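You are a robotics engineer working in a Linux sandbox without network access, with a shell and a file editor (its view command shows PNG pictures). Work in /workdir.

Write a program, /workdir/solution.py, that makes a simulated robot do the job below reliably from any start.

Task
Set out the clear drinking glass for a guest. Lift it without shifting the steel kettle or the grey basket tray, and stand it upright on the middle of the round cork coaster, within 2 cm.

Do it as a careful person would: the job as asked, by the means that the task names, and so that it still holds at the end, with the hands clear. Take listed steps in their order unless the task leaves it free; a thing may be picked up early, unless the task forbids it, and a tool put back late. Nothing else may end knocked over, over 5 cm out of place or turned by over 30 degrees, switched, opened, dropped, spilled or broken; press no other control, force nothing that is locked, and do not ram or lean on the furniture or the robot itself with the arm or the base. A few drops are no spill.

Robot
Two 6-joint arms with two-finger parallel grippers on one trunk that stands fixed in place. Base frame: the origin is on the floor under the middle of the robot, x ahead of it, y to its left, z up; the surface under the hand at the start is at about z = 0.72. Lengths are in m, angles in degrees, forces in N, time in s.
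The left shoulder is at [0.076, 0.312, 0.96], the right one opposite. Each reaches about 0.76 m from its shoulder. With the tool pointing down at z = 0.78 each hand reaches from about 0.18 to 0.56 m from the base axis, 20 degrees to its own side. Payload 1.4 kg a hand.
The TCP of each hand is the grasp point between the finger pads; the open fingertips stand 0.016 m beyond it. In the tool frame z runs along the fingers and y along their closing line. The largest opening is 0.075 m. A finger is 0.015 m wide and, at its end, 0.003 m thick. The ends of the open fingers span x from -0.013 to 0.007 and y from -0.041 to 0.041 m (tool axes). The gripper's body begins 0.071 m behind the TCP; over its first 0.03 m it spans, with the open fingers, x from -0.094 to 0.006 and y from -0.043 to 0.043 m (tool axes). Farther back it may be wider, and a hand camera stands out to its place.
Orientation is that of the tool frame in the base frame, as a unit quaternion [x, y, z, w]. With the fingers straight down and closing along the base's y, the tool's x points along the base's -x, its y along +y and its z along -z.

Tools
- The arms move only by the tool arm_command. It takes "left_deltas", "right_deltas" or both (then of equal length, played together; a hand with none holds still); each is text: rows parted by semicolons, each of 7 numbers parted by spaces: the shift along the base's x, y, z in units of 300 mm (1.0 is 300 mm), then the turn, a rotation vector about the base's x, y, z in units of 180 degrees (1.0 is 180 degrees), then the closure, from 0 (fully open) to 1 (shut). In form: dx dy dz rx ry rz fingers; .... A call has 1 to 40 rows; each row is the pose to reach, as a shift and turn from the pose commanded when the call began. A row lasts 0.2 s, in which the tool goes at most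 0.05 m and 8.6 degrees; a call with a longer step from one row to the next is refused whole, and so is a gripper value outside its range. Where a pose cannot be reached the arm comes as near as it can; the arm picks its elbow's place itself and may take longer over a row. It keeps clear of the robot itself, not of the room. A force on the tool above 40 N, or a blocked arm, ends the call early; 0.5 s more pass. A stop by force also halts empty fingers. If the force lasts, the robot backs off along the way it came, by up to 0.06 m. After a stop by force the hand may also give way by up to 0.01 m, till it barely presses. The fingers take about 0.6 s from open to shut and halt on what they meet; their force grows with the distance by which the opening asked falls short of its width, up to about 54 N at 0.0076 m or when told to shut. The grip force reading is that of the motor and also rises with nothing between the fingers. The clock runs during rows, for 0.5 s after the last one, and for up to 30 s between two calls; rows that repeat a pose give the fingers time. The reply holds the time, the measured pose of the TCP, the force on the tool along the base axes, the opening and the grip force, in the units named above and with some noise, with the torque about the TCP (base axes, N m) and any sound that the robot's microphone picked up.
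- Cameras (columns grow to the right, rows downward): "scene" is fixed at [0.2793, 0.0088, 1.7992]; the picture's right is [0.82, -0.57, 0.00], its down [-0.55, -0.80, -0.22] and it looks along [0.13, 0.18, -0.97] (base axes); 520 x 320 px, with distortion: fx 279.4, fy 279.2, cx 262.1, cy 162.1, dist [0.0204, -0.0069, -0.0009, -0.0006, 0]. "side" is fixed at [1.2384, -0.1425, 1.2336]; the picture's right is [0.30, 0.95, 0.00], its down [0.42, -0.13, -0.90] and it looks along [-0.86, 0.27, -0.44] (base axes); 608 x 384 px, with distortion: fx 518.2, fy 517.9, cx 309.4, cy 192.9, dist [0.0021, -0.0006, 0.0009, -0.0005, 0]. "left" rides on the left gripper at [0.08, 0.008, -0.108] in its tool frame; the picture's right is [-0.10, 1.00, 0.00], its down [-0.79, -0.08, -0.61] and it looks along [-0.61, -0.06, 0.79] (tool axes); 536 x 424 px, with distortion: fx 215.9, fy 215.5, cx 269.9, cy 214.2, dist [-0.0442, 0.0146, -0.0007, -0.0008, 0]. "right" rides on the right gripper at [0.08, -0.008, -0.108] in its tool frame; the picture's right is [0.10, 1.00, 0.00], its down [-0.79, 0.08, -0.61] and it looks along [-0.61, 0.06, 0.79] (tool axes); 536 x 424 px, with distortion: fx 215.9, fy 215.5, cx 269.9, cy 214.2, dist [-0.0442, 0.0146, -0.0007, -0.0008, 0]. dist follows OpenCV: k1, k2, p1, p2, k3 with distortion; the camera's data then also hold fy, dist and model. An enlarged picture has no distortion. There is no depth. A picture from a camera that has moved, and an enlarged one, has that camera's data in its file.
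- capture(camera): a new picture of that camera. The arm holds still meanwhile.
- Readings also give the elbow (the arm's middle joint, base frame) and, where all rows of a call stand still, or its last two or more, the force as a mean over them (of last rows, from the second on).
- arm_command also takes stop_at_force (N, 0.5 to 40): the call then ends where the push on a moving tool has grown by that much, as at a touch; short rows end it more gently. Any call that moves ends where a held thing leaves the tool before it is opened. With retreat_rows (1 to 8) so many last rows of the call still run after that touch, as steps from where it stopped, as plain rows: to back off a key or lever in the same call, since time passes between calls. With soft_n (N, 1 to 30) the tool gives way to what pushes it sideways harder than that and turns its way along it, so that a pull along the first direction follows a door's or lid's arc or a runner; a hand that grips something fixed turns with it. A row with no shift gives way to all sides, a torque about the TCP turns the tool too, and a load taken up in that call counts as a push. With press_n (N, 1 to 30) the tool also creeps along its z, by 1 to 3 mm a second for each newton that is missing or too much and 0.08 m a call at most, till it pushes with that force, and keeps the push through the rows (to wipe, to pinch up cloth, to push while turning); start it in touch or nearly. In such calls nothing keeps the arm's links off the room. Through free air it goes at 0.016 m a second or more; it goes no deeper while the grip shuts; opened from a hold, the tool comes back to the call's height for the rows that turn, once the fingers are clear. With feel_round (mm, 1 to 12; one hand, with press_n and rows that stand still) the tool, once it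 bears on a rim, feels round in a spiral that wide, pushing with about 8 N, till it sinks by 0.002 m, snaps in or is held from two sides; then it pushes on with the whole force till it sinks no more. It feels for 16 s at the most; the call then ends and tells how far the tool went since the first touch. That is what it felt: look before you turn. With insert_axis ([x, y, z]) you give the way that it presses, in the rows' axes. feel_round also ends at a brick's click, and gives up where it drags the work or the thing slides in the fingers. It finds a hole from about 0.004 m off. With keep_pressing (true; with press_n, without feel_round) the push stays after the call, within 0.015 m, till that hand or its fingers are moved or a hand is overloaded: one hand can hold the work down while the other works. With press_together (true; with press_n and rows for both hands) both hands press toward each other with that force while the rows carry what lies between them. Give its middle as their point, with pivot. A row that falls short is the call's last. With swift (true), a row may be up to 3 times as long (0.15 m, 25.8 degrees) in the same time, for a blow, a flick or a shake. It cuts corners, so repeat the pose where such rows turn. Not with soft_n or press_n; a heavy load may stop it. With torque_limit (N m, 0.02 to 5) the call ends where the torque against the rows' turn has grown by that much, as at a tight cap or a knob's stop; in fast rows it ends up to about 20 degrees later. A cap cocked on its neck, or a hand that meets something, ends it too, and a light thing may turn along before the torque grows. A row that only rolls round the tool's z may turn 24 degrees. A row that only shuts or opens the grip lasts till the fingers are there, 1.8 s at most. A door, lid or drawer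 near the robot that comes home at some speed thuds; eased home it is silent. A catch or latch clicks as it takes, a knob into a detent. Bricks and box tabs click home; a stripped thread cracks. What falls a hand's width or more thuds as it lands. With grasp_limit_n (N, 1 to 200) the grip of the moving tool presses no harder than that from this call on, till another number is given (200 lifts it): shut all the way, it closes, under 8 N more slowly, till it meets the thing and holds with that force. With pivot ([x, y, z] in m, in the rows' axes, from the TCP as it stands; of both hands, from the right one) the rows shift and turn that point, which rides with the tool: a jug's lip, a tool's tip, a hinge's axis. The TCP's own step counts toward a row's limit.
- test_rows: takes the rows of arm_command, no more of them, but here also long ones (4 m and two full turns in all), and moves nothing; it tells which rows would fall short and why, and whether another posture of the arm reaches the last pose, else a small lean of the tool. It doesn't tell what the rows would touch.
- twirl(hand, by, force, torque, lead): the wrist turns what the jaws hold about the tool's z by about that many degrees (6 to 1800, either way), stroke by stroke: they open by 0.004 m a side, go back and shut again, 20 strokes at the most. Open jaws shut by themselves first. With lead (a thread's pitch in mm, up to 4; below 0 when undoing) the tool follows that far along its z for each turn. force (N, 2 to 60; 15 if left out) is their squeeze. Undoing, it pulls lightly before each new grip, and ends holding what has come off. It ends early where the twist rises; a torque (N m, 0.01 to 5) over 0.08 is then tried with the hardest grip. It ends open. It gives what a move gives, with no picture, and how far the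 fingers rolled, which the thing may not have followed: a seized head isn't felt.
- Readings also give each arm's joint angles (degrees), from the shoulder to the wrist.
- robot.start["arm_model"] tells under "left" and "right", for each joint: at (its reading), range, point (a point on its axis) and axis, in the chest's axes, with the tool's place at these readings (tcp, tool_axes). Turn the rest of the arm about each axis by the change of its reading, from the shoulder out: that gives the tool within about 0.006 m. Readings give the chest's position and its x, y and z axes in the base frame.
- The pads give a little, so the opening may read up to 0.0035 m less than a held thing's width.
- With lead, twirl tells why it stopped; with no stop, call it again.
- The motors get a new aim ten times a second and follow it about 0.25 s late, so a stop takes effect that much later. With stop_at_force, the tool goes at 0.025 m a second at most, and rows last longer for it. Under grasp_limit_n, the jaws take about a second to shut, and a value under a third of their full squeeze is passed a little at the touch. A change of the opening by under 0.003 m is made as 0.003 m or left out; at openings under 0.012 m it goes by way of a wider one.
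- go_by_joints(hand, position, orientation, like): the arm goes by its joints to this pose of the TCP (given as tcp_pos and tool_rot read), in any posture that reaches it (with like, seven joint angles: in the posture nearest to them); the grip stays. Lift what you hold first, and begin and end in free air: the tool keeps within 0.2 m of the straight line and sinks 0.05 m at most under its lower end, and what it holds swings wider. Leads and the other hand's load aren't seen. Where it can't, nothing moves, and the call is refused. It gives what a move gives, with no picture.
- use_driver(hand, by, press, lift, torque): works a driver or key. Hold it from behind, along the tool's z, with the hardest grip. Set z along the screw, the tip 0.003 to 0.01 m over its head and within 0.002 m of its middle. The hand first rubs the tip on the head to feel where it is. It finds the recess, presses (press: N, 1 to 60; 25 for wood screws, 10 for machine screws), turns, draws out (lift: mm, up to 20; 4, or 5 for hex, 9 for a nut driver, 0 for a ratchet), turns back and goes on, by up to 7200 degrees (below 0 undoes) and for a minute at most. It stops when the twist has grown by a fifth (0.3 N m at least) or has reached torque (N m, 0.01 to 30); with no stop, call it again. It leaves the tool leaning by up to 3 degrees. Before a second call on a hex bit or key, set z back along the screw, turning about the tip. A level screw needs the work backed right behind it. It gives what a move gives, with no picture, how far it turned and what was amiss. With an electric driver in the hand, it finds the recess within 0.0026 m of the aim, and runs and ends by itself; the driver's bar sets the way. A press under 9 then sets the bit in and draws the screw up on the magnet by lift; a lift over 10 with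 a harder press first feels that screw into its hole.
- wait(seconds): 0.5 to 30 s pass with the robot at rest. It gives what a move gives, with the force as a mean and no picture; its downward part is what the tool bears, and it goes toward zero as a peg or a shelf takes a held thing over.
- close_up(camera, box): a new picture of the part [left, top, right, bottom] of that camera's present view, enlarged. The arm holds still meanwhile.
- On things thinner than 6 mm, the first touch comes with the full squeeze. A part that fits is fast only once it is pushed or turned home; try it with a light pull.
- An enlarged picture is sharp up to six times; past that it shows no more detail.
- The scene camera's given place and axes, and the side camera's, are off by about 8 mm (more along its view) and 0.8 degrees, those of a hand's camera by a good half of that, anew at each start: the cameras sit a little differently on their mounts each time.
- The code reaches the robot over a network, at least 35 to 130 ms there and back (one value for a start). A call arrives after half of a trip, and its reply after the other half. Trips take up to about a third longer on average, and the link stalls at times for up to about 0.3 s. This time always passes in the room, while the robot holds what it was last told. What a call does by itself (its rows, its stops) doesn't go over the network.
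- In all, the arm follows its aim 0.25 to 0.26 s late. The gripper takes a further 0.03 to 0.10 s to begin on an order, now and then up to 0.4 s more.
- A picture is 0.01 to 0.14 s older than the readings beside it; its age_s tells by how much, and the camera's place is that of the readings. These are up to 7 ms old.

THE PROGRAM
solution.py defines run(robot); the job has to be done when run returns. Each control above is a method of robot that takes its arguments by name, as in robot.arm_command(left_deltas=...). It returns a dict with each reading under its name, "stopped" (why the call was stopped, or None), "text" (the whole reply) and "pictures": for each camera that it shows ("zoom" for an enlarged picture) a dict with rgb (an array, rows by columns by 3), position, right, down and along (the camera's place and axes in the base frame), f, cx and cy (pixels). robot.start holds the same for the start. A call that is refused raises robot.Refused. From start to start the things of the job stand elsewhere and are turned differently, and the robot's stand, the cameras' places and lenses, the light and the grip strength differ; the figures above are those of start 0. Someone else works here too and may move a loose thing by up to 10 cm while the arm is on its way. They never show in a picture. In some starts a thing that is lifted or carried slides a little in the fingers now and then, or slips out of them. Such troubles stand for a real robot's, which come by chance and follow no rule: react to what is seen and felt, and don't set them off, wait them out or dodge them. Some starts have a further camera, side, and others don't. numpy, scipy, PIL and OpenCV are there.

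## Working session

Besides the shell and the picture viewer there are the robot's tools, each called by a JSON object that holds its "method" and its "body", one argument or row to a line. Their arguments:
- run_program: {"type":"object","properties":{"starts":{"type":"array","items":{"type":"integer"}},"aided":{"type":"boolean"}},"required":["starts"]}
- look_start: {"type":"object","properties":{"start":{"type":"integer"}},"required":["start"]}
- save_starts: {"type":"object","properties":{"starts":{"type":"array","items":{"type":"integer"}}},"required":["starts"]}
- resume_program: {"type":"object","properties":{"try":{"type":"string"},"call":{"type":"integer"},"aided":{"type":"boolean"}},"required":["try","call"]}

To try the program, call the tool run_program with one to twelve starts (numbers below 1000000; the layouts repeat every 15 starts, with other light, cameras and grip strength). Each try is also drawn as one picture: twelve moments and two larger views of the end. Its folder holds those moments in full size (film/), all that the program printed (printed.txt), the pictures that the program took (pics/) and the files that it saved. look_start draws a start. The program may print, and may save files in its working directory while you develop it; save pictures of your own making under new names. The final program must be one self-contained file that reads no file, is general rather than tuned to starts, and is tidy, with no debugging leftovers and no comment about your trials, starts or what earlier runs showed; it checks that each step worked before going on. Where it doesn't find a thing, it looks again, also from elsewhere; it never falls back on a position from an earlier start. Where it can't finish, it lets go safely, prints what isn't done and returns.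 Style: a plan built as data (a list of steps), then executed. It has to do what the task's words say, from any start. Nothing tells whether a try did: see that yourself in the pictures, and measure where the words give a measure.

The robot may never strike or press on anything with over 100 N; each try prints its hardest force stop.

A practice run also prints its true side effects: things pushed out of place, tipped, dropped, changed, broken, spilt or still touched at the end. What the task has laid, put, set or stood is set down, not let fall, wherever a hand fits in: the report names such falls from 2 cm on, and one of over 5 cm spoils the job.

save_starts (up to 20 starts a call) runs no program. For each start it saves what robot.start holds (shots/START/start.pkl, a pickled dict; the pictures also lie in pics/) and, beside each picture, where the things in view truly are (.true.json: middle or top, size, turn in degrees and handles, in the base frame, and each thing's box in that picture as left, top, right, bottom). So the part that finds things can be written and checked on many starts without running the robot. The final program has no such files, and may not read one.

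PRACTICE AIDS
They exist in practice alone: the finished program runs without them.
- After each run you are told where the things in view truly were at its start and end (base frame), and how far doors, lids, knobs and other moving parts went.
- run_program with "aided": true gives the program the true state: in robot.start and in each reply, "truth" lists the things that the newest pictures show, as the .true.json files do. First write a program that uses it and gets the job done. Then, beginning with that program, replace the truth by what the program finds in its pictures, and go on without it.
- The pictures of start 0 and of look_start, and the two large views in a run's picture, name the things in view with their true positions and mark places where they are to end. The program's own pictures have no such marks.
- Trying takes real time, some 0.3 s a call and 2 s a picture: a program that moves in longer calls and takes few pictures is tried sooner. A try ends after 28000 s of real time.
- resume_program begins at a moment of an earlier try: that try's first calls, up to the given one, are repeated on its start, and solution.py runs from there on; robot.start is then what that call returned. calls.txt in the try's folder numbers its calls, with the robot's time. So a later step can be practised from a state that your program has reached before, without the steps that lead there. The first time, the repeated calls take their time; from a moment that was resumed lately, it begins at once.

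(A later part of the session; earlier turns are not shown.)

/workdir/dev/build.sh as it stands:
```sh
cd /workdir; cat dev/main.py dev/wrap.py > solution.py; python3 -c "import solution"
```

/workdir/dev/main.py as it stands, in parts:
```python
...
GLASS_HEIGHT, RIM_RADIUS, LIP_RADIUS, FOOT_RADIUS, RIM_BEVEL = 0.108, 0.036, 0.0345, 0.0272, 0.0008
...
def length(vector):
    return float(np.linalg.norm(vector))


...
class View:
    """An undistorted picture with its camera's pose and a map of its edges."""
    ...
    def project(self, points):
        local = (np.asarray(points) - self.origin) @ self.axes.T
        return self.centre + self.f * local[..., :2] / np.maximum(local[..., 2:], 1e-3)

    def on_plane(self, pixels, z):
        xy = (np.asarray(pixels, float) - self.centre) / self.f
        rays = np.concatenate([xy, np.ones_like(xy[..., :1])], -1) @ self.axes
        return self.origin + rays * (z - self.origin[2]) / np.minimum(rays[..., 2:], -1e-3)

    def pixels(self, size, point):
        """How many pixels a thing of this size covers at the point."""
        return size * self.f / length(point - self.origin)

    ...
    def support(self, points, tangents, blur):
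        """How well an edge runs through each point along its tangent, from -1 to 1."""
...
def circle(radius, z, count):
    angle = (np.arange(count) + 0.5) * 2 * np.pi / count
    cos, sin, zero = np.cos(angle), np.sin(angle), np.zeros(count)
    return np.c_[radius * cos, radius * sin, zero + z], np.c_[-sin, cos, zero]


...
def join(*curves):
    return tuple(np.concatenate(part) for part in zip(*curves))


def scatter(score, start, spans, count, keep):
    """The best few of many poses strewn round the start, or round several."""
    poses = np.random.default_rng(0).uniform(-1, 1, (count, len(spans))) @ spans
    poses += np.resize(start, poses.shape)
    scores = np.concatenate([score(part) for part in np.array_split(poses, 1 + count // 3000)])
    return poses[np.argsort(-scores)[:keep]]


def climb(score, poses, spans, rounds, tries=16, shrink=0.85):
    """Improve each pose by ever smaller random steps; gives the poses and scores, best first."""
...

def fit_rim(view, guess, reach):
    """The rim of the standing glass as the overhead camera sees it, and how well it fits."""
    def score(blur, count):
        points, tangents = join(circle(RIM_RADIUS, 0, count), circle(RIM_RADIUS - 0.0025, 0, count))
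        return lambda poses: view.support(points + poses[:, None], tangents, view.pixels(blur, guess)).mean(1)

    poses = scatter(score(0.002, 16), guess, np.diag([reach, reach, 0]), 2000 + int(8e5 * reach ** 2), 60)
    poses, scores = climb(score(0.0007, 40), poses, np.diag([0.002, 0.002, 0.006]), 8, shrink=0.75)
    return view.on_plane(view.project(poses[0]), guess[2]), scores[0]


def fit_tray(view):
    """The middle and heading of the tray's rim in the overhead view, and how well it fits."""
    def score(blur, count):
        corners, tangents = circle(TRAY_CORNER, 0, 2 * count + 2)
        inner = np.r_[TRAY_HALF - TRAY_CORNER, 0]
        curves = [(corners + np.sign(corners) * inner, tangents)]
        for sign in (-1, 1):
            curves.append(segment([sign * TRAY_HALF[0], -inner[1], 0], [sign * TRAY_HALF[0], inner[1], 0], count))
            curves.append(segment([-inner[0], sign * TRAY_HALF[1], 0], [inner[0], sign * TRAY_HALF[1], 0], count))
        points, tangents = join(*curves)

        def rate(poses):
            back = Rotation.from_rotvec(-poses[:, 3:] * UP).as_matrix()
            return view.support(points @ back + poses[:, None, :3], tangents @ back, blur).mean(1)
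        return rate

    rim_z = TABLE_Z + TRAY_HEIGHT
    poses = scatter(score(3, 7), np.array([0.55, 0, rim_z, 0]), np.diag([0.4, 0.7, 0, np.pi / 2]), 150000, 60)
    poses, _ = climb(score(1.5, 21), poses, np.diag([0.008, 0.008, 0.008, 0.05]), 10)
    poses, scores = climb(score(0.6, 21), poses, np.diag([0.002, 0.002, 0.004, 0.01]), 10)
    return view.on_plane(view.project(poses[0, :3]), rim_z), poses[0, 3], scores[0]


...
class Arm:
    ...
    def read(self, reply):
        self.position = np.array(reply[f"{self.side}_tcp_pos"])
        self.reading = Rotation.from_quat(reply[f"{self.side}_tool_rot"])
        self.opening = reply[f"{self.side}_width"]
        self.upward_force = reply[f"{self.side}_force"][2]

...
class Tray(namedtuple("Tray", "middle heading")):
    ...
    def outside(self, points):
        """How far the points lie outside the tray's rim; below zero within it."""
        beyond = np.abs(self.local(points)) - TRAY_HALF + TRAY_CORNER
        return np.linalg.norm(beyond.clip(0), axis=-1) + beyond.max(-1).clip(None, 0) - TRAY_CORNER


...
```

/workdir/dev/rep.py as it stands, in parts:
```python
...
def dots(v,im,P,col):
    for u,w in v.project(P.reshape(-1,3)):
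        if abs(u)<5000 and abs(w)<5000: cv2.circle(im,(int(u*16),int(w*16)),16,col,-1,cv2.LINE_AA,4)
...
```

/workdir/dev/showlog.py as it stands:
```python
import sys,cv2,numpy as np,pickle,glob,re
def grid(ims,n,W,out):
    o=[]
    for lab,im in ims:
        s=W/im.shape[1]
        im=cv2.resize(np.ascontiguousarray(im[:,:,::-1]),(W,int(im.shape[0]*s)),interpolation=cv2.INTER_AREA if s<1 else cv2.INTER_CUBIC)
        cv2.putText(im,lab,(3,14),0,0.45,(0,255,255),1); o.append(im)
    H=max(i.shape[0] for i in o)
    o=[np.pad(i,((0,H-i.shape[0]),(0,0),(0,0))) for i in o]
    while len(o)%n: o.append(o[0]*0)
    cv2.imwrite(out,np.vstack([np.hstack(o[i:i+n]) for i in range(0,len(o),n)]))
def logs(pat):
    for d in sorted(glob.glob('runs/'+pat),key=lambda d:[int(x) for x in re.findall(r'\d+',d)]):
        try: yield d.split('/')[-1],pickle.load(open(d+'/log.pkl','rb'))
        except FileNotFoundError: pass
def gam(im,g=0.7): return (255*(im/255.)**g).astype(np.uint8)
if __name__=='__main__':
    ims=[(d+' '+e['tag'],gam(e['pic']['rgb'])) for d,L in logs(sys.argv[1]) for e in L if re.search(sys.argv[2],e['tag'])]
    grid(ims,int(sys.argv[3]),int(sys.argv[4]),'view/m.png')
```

View /workdir/runs/014_start137/film.png

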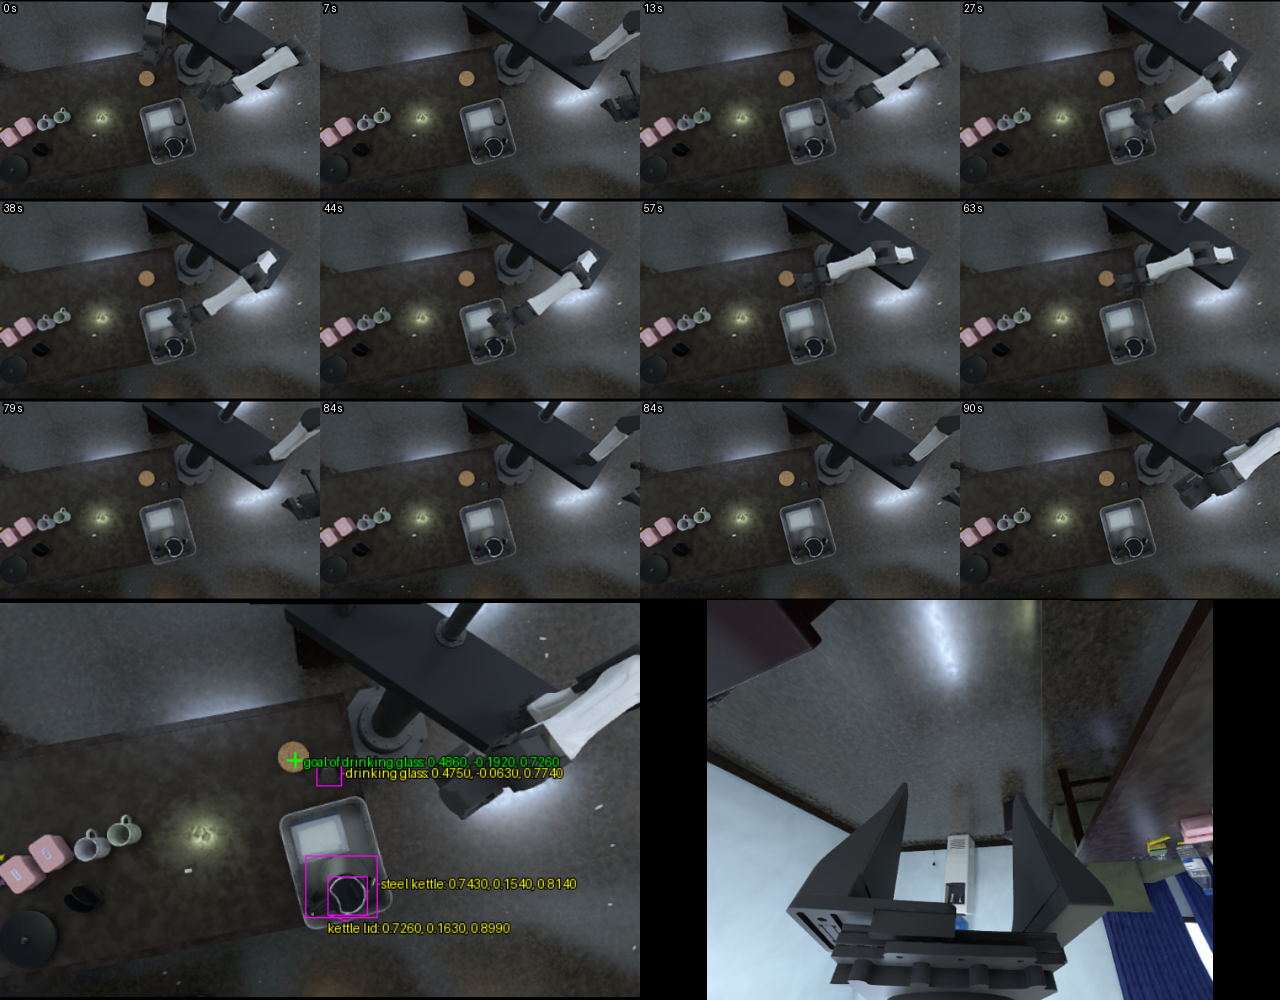

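```bash
cd /workdir; python3 dev/rep.py '014_start121' '.' | grep -v '^   fit_camera' | awk '/^(7[0-9]|8[0-9]|9[0-9]|10[0-9]) /{p=1} p' | awk '!/fit_glass/ || !prev {print} {prev=/fit_glass/}' | cut -c1-150 | head -50
```

```text
70 survey/eyes l d[93.1, -56.9, 0.0] r[0.1, -0.2, -24.8] -> [231.9, 475.7, 1017.7] F[-4.4, -0.7, -4.0] w0.075 g0.0 
71 survey/eyes r d[-31.7, -14.8, 70.0] r[0.0, 0.0, 0.0] -> [454.8, -114.8, 931.4] F[1.7, -0.2, -1.4] w0.075 g0.0 
72 survey/eyes r d[-217.9, -362.1, 88.6] r[3.8, 20.6, -69.5] -> [238.3, -473.1, 1023.4] F[1.6, -0.3, -0.9] w0.075 g0.0 
   fit_tray 0.78 [732.5, 61.7, 789.0]
   fit_coaster 0.73 [655.1, -219.3, 796.6]
   fit_rim 0.48 [466.0, -136.0, 831.0]
75 approach/stand_off r d[134.9, 299.6, -92.4] r[-2.4, -9.9, 66.2] -> [371.1, -175.6, 936.8] F[-0.5, -1.5, 1.1] w0.075 g0.1 
   fit_glass 0.56 rim[444.0, -128.3, 831.4] rel[84.7, 17.6, -105.4] lean[0.3, -0.1] slack[0.2, -0.6, -0.1]
78 approach/stand_off r d[36.6, 30.9, -65.0] r[0.1, -0.3, 2.8] -> [405.4, -147.4, 869.5] F[-2.5, -2.0, -0.4] w0.075 g0.1 
   fit_glass 0.53 rim[444.8, -127.0, 829.0] rel[43.2, 3.0, -40.7] lean[-1.1, 0.2] slack[0.3, -0.9, -0.1]
81 straddle r d[4.6, 5.5, -16.5] r[0.0, 0.0, 0.0] -> [412.4, -140.5, 856.1] F[-1.0, -1.1, 1.5] w0.075 g0.1 
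   fit_glass 0.54 rim[443.9, -126.9, 828.1] rel[33.9, -0.5, -27.8] lean[0.1, -0.0] slack[0.1, 0.2, -0.0]
83 straddle r d[-1.7, -1.3, -37.7] r[0.0, 0.0, 0.0] -> [413.1, -139.5, 820.8] F[-0.4, -0.3, 1.7] w0.075 g0.2 
   fit_glass 0.55 rim[443.9, -126.7, 828.0] rel[32.7, -1.0, 7.2] lean[0.0, -0.0] slack[0.1, 0.0, -0.1]
85 straddle r d[13.8, 5.2, -13.7] r[0.0, 0.0, 0.0] -> [421.8, -135.8, 803.8] F[-2.3, -0.6, 1.8] w0.075 g0.0 
   fit_glass 0.50 rim[444.2, -127.0, 828.1] rel[23.2, -1.0, 24.4] lean[-0.3, -0.1] slack[0.1, 0.0, -0.1]
87 straddle r d[21.7, 8.7, -5.7] r[0.0, 0.0, 0.0] -> [446.8, -126.1, 799.2] F[-3.5, -1.7, 0.4] w0.075 g0.0 
   fit_glass 0.54 rim[444.3, -128.5, 828.5] rel[-4.3, -1.1, 29.0] lean[0.0, 0.0] slack[0.2, 0.3, -0.1]
89 grip r d[0.0, 0.0, 0.0] r[0.0, 0.0, 0.0] -> [446.8, -126.0, 798.2] F[-3.1, -0.9, 1.0] w0.066 g53.1 
   fit_glass 0.64 rim[443.8, -127.0, 828.4] rel[-3.6, 0.4, 30.3] lean[-0.2, 0.6] slack[0.2, 0.3, -0.1]
91 lift r d[6.7, 3.0, 50.0] r[1.1, -2.5, -0.0] -> [444.7, -127.0, 833.1] F[1.1, 0.3, -3.7] w0.066 g52.9 
   fit_glass 0.63 rim[442.3, -127.7, 863.2] rel[-3.0, 0.4, 30.1] lean[0.4, 0.6] slack[0.2, 0.3, -0.1]
93 carry/travel/bring r d[175.5, -101.2, 5.4] r[0.7, -0.2, -17.0] -> [620.8, -224.0, 845.7] F[-6.9, -0.7, -1.3] w0.069 g52.8 
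   fit_glass 0.19 rim[617.5, -224.2, 875.5] rel[-3.5, 0.3, 29.7] lean[-1.4, -0.1] slack[0.2, 0.3, -0.1]
   fit_coaster 0.39 [621.3, -235.7, 727.8]
96 line_up/bring r d[0.6, -11.7, -0.5] r[-2.7, 12.2, -1.1] -> [624.1, -232.9, 845.2] F[7.7, 1.4, -2.5] w0.069 g52.7 
   fit_glass 0.55 rim[618.9, -232.4, 843.1] rel[-3.6, 1.1, 1.3] lean[-1.4, 0.4] slack[0.2, 0.3, -0.1]
   fit_coaster 0.49 [620.3, -235.4, 728.4]
99 line_up/bring r d[-2.3, -3.4, 5.8] r[0.3, 1.3, -0.1] -> [619.7, -235.7, 845.9] F[-3.1, 0.6, -1.4] w0.069 g52.8 
100 carry/travel/rise/bring r d[1.6, -0.5, 21.2] r[0.3, 0.9, 0.2] -> [619.5, -235.7, 848.9] F[1.4, 0.9, -3.1] w0.069 g52.9 
101 carry/travel/rise/bring r d[1.8, -0.5, 18.2] r[0.3, 1.0, 0.2] -> [618.8, -235.8, 847.6] F[2.1, 0.9, -1.5] w0.069 g53.5 
102  r d[0.0, 0.0, -6.0] r[0.0, 0.0, 0.0] -> [614.8, -236.2, 835.9] F[0.5, 0.6, -2.1] w0.069 g53.2 
103  r d[0.0, 0.0, -6.0] r[0.0, 0.0, 0.0] -> [616.4, -236.2, 832.7] F[7.3, 1.4, -1.9] w0.069 g53.0 
104  r d[-0.0, 0.0, -6.0] r[0.0, 0.0, 0.0] -> [616.4, -236.1, 832.2] F[7.4, 1.5, 0.1] w0.069 g52.7 
105  r d[0.0, 0.0, -6.0] r[0.0, 0.0, 0.0] -> [616.6, -236.2, 832.2] F[6.8, 0.9, 2.1] w0.069 g52.4 
106  r d[0.0, 0.0, 0.0] r[0.0, 0.0, 0.0] -> [616.1, -235.6, 831.8] F[0.9, 0.0, 0.1] w0.075 g0.0 
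107 survey/eyes r d[-34.8, -4.1, 70.0] r[0.0, 0.0, 0.0] -> [589.5, -240.1, 895.5] F[-4.2, 0.4, -2.5] w0.075 g0.0 
108 survey/eyes r d[-34.8, -3.9, 70.0] r[0.0, 0.0, 0.0] -> [554.2, -243.9, 963.9] F[-7.1, -0.7, -4.3] w0.075 g0.1 
109 survey/eyes r d[-317.3, -233.0, 56.1] r[0.4, 0.1, -51.4] -> [237.3, -480.2, 1030.2] F[2.6, -0.8, 1.3] w0.075 g0.1 
   fit_tray 0.78 [732.5, 61.8, 789.0]
   fit_coaster 0.69 [654.2, -221.7, 783.7]
   fit_rim 0.56 [627.9, -236.1, 831.0]
   fit_rim 0.54 [628.4, -236.8, 831.0]
   fit_coaster 0.53 [641.7, -233.7, 731.0]
```

```bash
cd /workdir; cat > dev/t12.py <<'E'
import sys; sys.path.insert(0,'dev')
from rep import *
D=[]
for d,L in logs('01[1234]*'):
    for e in L:
        if e['kind']=='fit_rim' and e['args'][2]>0.1:
            lab=e['out'][0] if e['out'][1]>0.46 or (d.endswith('137') and e['out'][0][0]<0.5) else None
            D.append((d,e['args'][0],e['args'][1],lab,e['out'][1]))
pickle.dump(D,open('/tmp/rims.pkl','wb')); print(len(D),sum(x[3] is None for x in D))
D.sort(key=lambda x:x[4])
ims=[]
for d,v,g,lab,sc in [x for x in D if x[3] is not None][:24]:
    V=View(v); u,w=V.project(lab).astype(int); r=int(V.pixels(0.09,lab))
    im=np.pad(V.rgb,((r,r),(r,r),(0,0)))[w:w+2*r,u:u+2*r]
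    ims.append((f'{d[9:]} {sc:.2f}',(255*(im/255.)**0.6).astype(np.uint8)))
grid(ims,8,190,'view/m.png'); print(V.size,V.pixels(0.072,lab))
E
python3 dev/t12.py
```

```text
119 13
[520 321] 57.41349870803769
```

View /workdir/view/m.png

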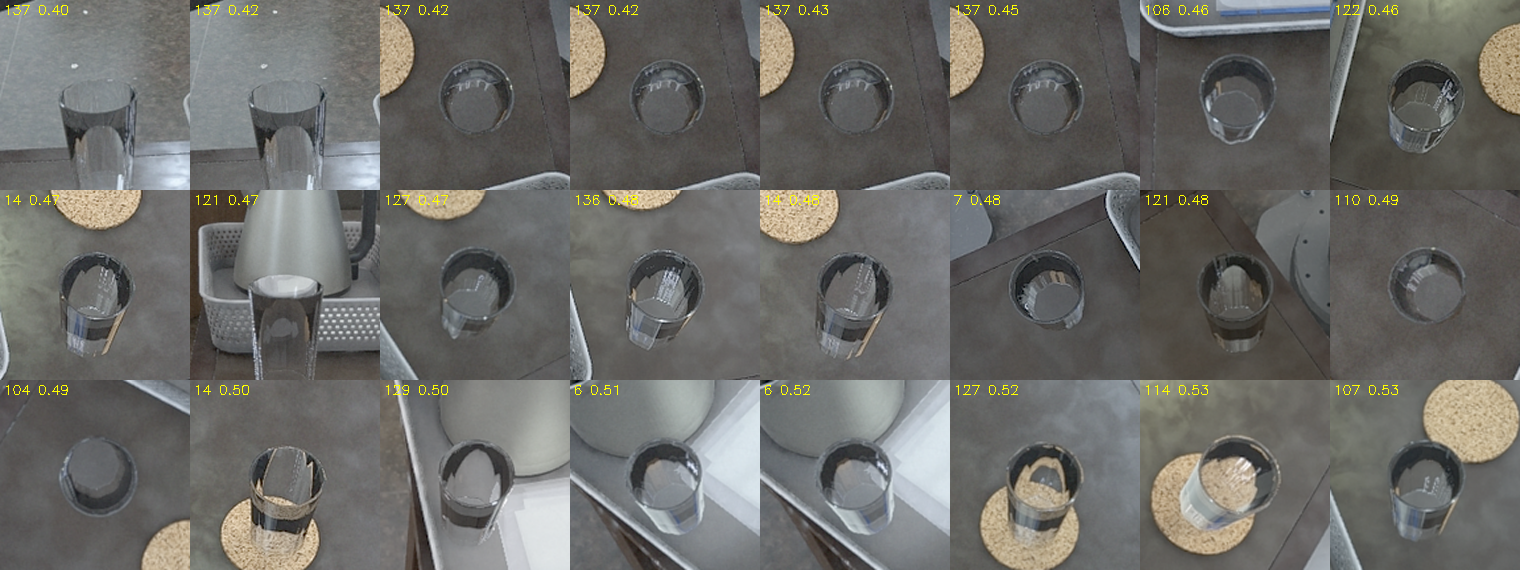

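```bash
cd /workdir; cat > dev/t13.py <<'E'
import sys; sys.path.insert(0,'dev')
from rep import *
from multiprocessing import Pool
def edges(V,k):
    tone=cv2.GaussianBlur(np.log(V.rgb.astype(np.float32).mean(2)+15),(0,0),0.9)
    gx,gy=(cv2.Sobel(tone,cv2.CV_32F,*o,scale=1/8) for o in((1,0),(0,1))); s=np.hypot(gx,gy)+1e-6
    V.edges={0:np.dstack([gx*gx-gy*gy,2*gx*gy])/(s*(s+k))[...,None]}
def work(x):
    d,v,g,lab,sc=x; V=View(v); out={}
    for k in(0.04,0.015,0.005):
        edges(V,k)
        def score(blur,count):
            P,T=join(circle(RIM_RADIUS,0,count),circle(RIM_RADIUS-0.0025,0,count))
            return lambda p:V.support(P+p[:,None],T,V.pixels(blur,g)).mean(1)
        p=scatter(score(0.002,16),g,np.diag([.17,.17,0]),25000,120)
        p,s=climb(score(0.0007,40),p,np.diag([0.002,0.002,0.006]),8,shrink=0.75)
        q=V.on_plane(V.project(p),g[2]); true=np.linalg.norm(q-lab,axis=1)<0.008 if lab is not None else np.zeros(len(q),bool)
        far=np.linalg.norm(q-lab,axis=1)>0.05 if lab is not None else ~true
        def ring(r):
            P,T=circle(r,0,48); return V.support(P+p[:,None],T,V.pixels(0.0007,g))
        S=(ring(RIM_RADIUS)+ring(RIM_RADIUS-0.0025))/2; O=(ring(RIM_RADIUS+0.006)+ring(RIM_RADIUS+0.009)).mean(1)/2
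        sec=np.sort(S.reshape(len(p),12,4).mean(2),1)
        for n,val in dict(mean=S.mean(1),low6=sec[:,:6].mean(1),low4=sec[:,:4].mean(1),out=S.mean(1)-0.5*O.clip(0),lowout=sec[:,:6].mean(1)-0.5*O.clip(0)).items():
            out[k,n]=(val[true].max() if true.any() else (np.nan if lab is None else -1),val[far].max() if far.any() else -1)
    return out
D=pickle.load(open('/tmp/rims.pkl','rb'))
R=Pool(4).map(work,D)
top=np.array([x[1]['along'][2]<-0.7 for x in D])
for key in R[0]:
    A=np.array([r[key] for r in R]); t=A[top,0]; t=np.sort(t[~np.isnan(t)]); f=np.sort(A[top,1])[::-1]
    print(key,'true',t[:6].round(2),'med %.2f'%np.median(t),'false',f[:5].round(2),'side',A[~top].round(2).tolist())
E
time python3 dev/t13.py
```

```text
(0.04, 'mean') true [0.43 0.45 0.45 0.45 0.45 0.45] med 0.60 false [0.45 0.44 0.43 0.43 0.43] side [[0.48, 0.29], [0.42, 0.29], [nan, 0.29], [0.4, 0.34]]
(0.04, 'low6') true [0.27 0.31 0.31 0.32 0.32 0.33] med 0.49 false [0.34 0.33 0.31 0.29 0.29] side [[0.23, 0.03], [0.25, 0.08], [nan, 0.11], [0.2, 0.08]]
(0.04, 'low4') true [0.18 0.19 0.27 0.27 0.27 0.28] med 0.44 false [0.3  0.28 0.25 0.23 0.23] side [[0.13, -0.01], [0.2, 0.05], [nan, 0.08], [0.13, 0.04]]
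(0.04, 'out') true [0.39 0.4  0.43 0.43 0.44 0.44] med 0.57 false [0.43 0.41 0.39 0.38 0.38] side [[0.47, 0.26], [0.42, 0.27], [nan, 0.28], [0.4, 0.2]]
(0.04, 'lowout') true [0.27 0.27 0.28 0.29 0.3  0.31] med 0.46 false [0.29 0.29 0.28 0.27 0.25] side [[0.22, -0.01], [0.25, 0.03], [nan, 0.04], [0.2, -0.04]]
(0.015, 'mean') true [0.53 0.54 0.55 0.55 0.55 0.55] med 0.69 false [0.54 0.54 0.53 0.52 0.51] side [[0.54, 0.33], [0.51, 0.36], [nan, 0.37], [0.48, 0.39]]
(0.015, 'low6') true [0.34 0.38 0.39 0.41 0.41 0.41] med 0.58 false [0.44 0.42 0.37 0.36 0.35] side [[0.26, 0.06], [0.31, 0.09], [nan, 0.18], [0.23, 0.11]]
(0.015, 'low4') true [0.26 0.28 0.31 0.34 0.34 0.34] med 0.52 false [0.39 0.38 0.32 0.3  0.3 ] side [[0.14, 0.01], [0.25, 0.05], [nan, 0.14], [0.16, 0.05]]
(0.015, 'out') true [0.48 0.52 0.52 0.52 0.53 0.53] med 0.65 false [0.51 0.47 0.47 0.47 0.47] side [[0.54, 0.29], [0.51, 0.31], [nan, 0.29], [0.48, 0.32]]
(0.015, 'lowout') true [0.34 0.34 0.36 0.38 0.38 0.39] med 0.54 false [0.37 0.36 0.34 0.32 0.31] side [[0.26, -0.02], [0.31, 0.02], [nan, 0.08], [0.23, 0.04]]
(0.005, 'mean') true [0.59 0.59 0.6  0.6  0.61 0.61] med 0.74 false [0.63 0.62 0.61 0.61 0.58] side [[0.57, 0.35], [0.56, 0.4], [nan, 0.46], [0.53, 0.42]]
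(0.005, 'low6') true [0.38 0.42 0.43 0.44 0.46 0.46] med 0.62 false [0.5  0.49 0.45 0.44 0.43] side [[0.26, 0.1], [0.34, 0.12], [nan, 0.24], [0.25, 0.13]]
(0.005, 'low4') true [0.31 0.33 0.36 0.37 0.38 0.39] med 0.56 false [0.44 0.43 0.43 0.4  0.38] side [[0.14, 0.04], [0.27, 0.08], [nan, 0.18], [0.17, 0.07]]
(0.005, 'out') true [0.52 0.56 0.57 0.57 0.59 0.59] med 0.69 false [0.56 0.54 0.54 0.53 0.52] side [[0.57, 0.31], [0.56, 0.33], [nan, 0.36], [0.52, 0.36]]
(0.005, 'lowout') true [0.38 0.38 0.39 0.41 0.42 0.42] med 0.59 false [0.41 0.41 0.38 0.37 0.36] side [[0.26, -0.01], [0.34, 0.03], [nan, 0.12], [0.24, 0.05]]
real	0m42.266s
user	1m5.811s
sys	0m16.316s
```

```bash
cd /workdir; cat > dev/t14.py <<'E'
import sys; sys.path.insert(0,'dev')
from rep import *
from multiprocessing import Pool
def work(x):
    d,v,g,lab,sc=x; V=View(v)
    def score(blur,count):
        P,T=join(circle(RIM_RADIUS,0,count),circle(RIM_RADIUS-0.0025,0,count))
        return lambda p:V.support(P+p[:,None],T,V.pixels(blur,g)).mean(1)
    p=scatter(score(0.002,16),g,np.diag([.17,.17,0]),25000,120)
    p,s=climb(score(0.0007,40),p,np.diag([0.002,0.002,0.006]),8,shrink=0.75)
    q=V.on_plane(V.project(p),g[2]); far=np.linalg.norm(q-lab,axis=1)>0.05 if lab is not None else np.ones(len(q),bool)
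    if not far.any(): return None
    i=np.argmax(far); u,w=V.project(p[i]).astype(int); r=int(V.pixels(0.09,p[i])); im=V.rgb.copy(); dots(V,im,circle(.036,0,12)[0]+p[i],(255,0,0))
    return s[i],f'{d[9:]} {s[i]:.2f} z{p[i,2]:.3f}',gam(np.pad(im,((r,r),(r,r),(0,0)))[max(w,0):w+2*r,max(u,0):u+2*r]),(p[0,2],s[0]) if lab is not None else None
from showlog import gam
R=[r for r in Pool(4).map(work,pickle.load(open('/tmp/rims.pkl','rb'))) if r]
print(np.percentile([r[3][0] for r in R if r[3]],[0,5,50,95,100]))
R.sort(key=lambda r:-r[0]); grid([r[1:3] for r in R[:16]],8,190,'view/m.png')
E
python3 dev/t14.py
```

```text
[0.79843208 0.80179902 0.81569533 0.84314314 0.84756268]
```

View /workdir/view/m.png

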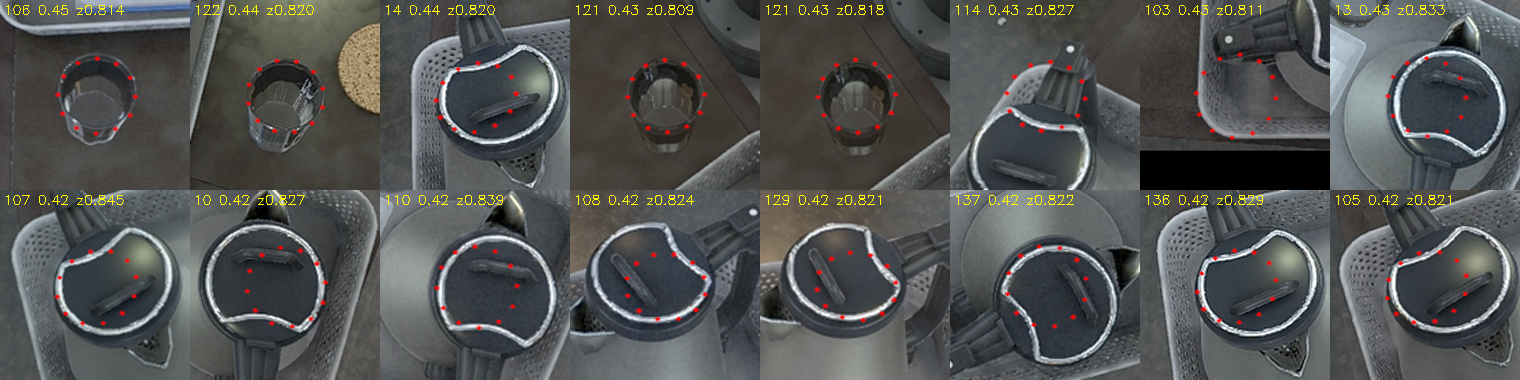

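```bash
cd /workdir; python3 - <<'E'
import re
s=open('dev/t12.py').read()
s=s.replace("(d.endswith('137') and e['out'][0][0]<0.5)","(e['out'][1]>0.38 and e['out'][0][0]<0.56 and abs(e['out'][0][1]+0.08)<0.13)")
open('dev/t12.py','w').write(s)
E
python3 dev/t12.py; python3 dev/t13.py | cut -c1-130
```

```text
119 7
[520 321] 57.60703653873174
(0.04, 'mean') true [0.4  0.4  0.43 0.43 0.43 0.44] med 0.59 false [0.43 0.42 0.42 0.42 0.42] side [[0.48, 0.29], [0.42, 0.29], [n
(0.04, 'low6') true [0.27 0.28 0.29 0.29 0.31 0.31] med 0.48 false [0.22 0.2  0.2  0.2  0.2 ] side [[0.23, 0.03], [0.25, 0.08], [n
(0.04, 'low4') true [0.18 0.19 0.23 0.23 0.23 0.25] med 0.43 false [0.18 0.17 0.17 0.16 0.15] side [[0.13, -0.01], [0.2, 0.05], [n
(0.04, 'out') true [0.35 0.35 0.38 0.38 0.39 0.39] med 0.56 false [0.41 0.38 0.37 0.37 0.37] side [[0.47, 0.26], [0.42, 0.27], [na
(0.04, 'lowout') true [0.24 0.25 0.27 0.27 0.27 0.28] med 0.46 false [0.21 0.17 0.16 0.16 0.14] side [[0.22, -0.01], [0.25, 0.03],
(0.015, 'mean') true [0.5  0.51 0.52 0.53 0.53 0.54] med 0.69 false [0.49 0.48 0.48 0.48 0.48] side [[0.54, 0.33], [0.51, 0.36], [
(0.015, 'low6') true [0.34 0.35 0.35 0.36 0.37 0.38] med 0.57 false [0.34 0.33 0.33 0.3  0.3 ] side [[0.26, 0.06], [0.31, 0.09], [
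(0.015, 'low4') true [0.26 0.28 0.28 0.3  0.3  0.3 ] med 0.51 false [0.32 0.3  0.27 0.25 0.24] side [[0.14, 0.01], [0.25, 0.05], [
(0.015, 'out') true [0.45 0.46 0.47 0.47 0.47 0.48] med 0.65 false [0.47 0.44 0.43 0.43 0.42] side [[0.54, 0.29], [0.51, 0.31], [n
(0.015, 'lowout') true [0.3  0.31 0.32 0.34 0.34 0.34] med 0.54 false [0.27 0.25 0.24 0.23 0.22] side [[0.26, -0.02], [0.31, 0.02]
(0.005, 'mean') true [0.56 0.58 0.58 0.59 0.59 0.6 ] med 0.74 false [0.61 0.57 0.55 0.54 0.53] side [[0.57, 0.35], [0.56, 0.4], [n
(0.005, 'low6') true [0.38 0.39 0.42 0.42 0.42 0.43] med 0.61 false [0.45 0.44 0.43 0.4  0.39] side [[0.26, 0.1], [0.34, 0.12], [n
(0.005, 'low4') true [0.31 0.32 0.33 0.33 0.35 0.35] med 0.56 false [0.43 0.4  0.38 0.34 0.34] side [[0.14, 0.04], [0.27, 0.08], [
(0.005, 'out') true [0.51 0.52 0.52 0.53 0.54 0.54] med 0.68 false [0.51 0.49 0.47 0.46 0.46] side [[0.57, 0.31], [0.56, 0.33], [n
(0.005, 'lowout') true [0.35 0.36 0.37 0.38 0.38 0.38] med 0.57 false [0.35 0.3  0.3  0.29 0.29] side [[0.26, -0.01], [0.34, 0.03]
```

```bash
cd /workdir; python3 - <<'E'
s=open('dev/t12.py').read()
s=s.replace("        if e['kind']=='fit_rim' and","        if e['kind']=='fit_tray': tray=e['out'][:2]\n        if e['kind']=='fit_rim' and").replace("lab,e['out'][1]))","lab,e['out'][1],tray))").replace("for d,v,g,lab,sc in","for d,v,g,lab,sc,_ in")
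open('dev/t12.py','w').write(s)
E
python3 dev/t12.py; cat > dev/t13.py <<'E'
import sys; sys.path.insert(0,'dev')
from rep import *
from multiprocessing import Pool
def work(x):
    d,v,g,lab,sc,tray=x; V=View(v); out=[]
    def score(blur,count):
        P,T=join(circle(RIM_RADIUS,0,count),circle(RIM_RADIUS-0.0025,0,count))
        return lambda p:V.support(P+p[:,None],T,V.pixels(blur,g)).mean(1)
    P=g+np.random.default_rng(0).uniform(-.17,.17,(25000,3))*[1,1,0]; s=score(0.002,16)(P)
    ins=Tray(*tray).outside(P)<0.03; far=np.linalg.norm(P-lab,axis=1)>0.06 if lab is not None else np.ones(len(P),bool)
    near=np.linalg.norm(P-lab,axis=1)<0.006 if lab is not None else ~far
    for name,m in dict(tin=near&ins,tout=near&~ins,fin=far&ins,fout=far&~ins).items():
        if not m.any(): continue
        p=P[m][np.argsort(-s[m])[:60]]
        p,sc=climb(score(0.0007,40),p,np.diag([0.002,0.002,0.006]),8,shrink=0.75)
        def ring(r):
            C,T=circle(r,0,48); return V.support(C+p[:,None],T,V.pixels(0.0007,g))
        S=(ring(RIM_RADIUS)+ring(RIM_RADIUS-0.0025))/2; sec=np.sort(S.reshape(len(p),12,4).mean(2),1)
        out.append((name,v['along'][2]<-0.7,sc.max(),sec[:,:6].mean(1).max(),sec[:,:9].mean(1).max()))
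    return out
R=sum(Pool(4).map(work,pickle.load(open('/tmp/rims.pkl','rb'))),[])
for n in('tin','fin','tout','fout'):
    A=np.sort([r[2:] for r in R if r[0]==n and r[1]],0)
    print(n,len(A),(A[:5] if n[0]=='t' else A[::-1][:5]).T.round(2).tolist())
E
python3 dev/t13.py
```

```text
119 7
[520 321] 57.60703653873174
tin 45 [[0.5, 0.53, 0.53, 0.56, 0.57], [0.32, 0.36, 0.36, 0.4, 0.42], [0.4, 0.44, 0.46, 0.5, 0.5]]
fin 115 [[0.44, 0.43, 0.43, 0.42, 0.42], [0.22, 0.2, 0.2, 0.2, 0.19], [0.34, 0.32, 0.31, 0.31, 0.31]]
tout 64 [[0.4, 0.41, 0.42, 0.43, 0.43], [0.27, 0.27, 0.29, 0.29, 0.3], [0.33, 0.34, 0.37, 0.37, 0.38]]
fout 115 [[0.31, 0.31, 0.31, 0.31, 0.31], [0.15, 0.14, 0.14, 0.13, 0.11], [0.21, 0.2, 0.2, 0.2, 0.2]]
```

```bash
cd /workdir; python3 - <<'E'
s=open('dev/main.py').read()
def rep(a,b):
    global s
    assert s.count(a)==1,a
    s=s.replace(a,b)
a=s.index('def fit_rim'); b=s.index('def fit_tray')
s=s[:a]+'''def fit_rim(view, guess, reach):
    """The rim of the standing glass as it is seen from afar, and how well the fainter half of it fits."""
    def score(blur, count):
        points, tangents = join(circle(RIM_RADIUS, 0, count), circle(RIM_RADIUS - 0.0025, 0, count))

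        def rate(poses):
            support = view.support(points + poses[:, None], tangents, view.pixels(blur, guess))
            arcs = support.reshape(len(poses), 2, 12, -1).mean((1, 3))
            return np.sort(arcs, 1)[:, :6].mean(1)
        return rate

    poses = scatter(score(0.002, 24), guess, np.diag([reach, reach, 0]), 2000 + int(1.5e6 * reach ** 2), 60)
    poses, scores = climb(score(0.0007, 48), poses, np.diag([0.002, 0.002, 0.006]), 10, shrink=0.75)
    return view.on_plane(view.project(poses[0]), guess[2]), scores[0]


'''+s[b:]
open('dev/main.py','w').write(s)
E
cat > dev/t13.py <<'E'
import sys; sys.path.insert(0,'dev')
from rep import *
from multiprocessing import Pool
def work(x):
    d,v,g,lab,sc,tray=x; V=View(v); r,s=fit_rim(V,g,0.17)
    return d,v['along'][2]<-0.7,lab is not None,None if lab is None else length(r-lab),s,Tray(*tray).outside(r)<0.03
R=Pool(4).map(work,pickle.load(open('/tmp/rims.pkl','rb')))
print('none',[(round(float(r[4]),2),bool(r[5])) for r in R if not r[2]])
print('off',[(r[0],round(r[3],4),round(float(r[4]),2)) for r in R if r[2] and r[3]>0.002])
for ins in(True,False): print(ins,np.sort([r[4] for r in R if r[2] and r[5]==ins])[:10].round(2))
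E
time python3 dev/t13.py
```

```text
none [(0.15, True), (0.15, True), (0.14, True), (0.19, True), (0.21, True), (0.22, True), (0.12, True)]
off [('011_start1', 0.0024, 0.5), ('011_start7', 0.0027, 0.47), ('011_start12', 0.0023, 0.57), ('012_start1', 0.0024, 0.5), ('012_start6', 0.0027, 0.38), ('012_start10', 0.0024, 0.57), ('012_start13', 0.0023, 0.53), ('013_start104', 0.0064, 0.42), ('013_start106', 0.0047, 0.31), ('013_start106', 0.0035, 0.33), ('013_start111', 0.0028, 0.51), ('014_start114', 0.0023, 0.42), ('014_start122', 0.0024, 0.42), ('014_start127', 0.0033, 0.33), ('014_start129', 0.0024, 0.36), ('014_start137', 0.0022, 0.37)]
True [0.36 0.38 0.38 0.42 0.44 0.45 0.47 0.47 0.47 0.47]
False [0.21 0.23 0.25 0.3  0.3  0.31 0.31 0.32 0.32 0.33]
real	0m23.267s
user	0m34.982s
sys	0m10.262s
```

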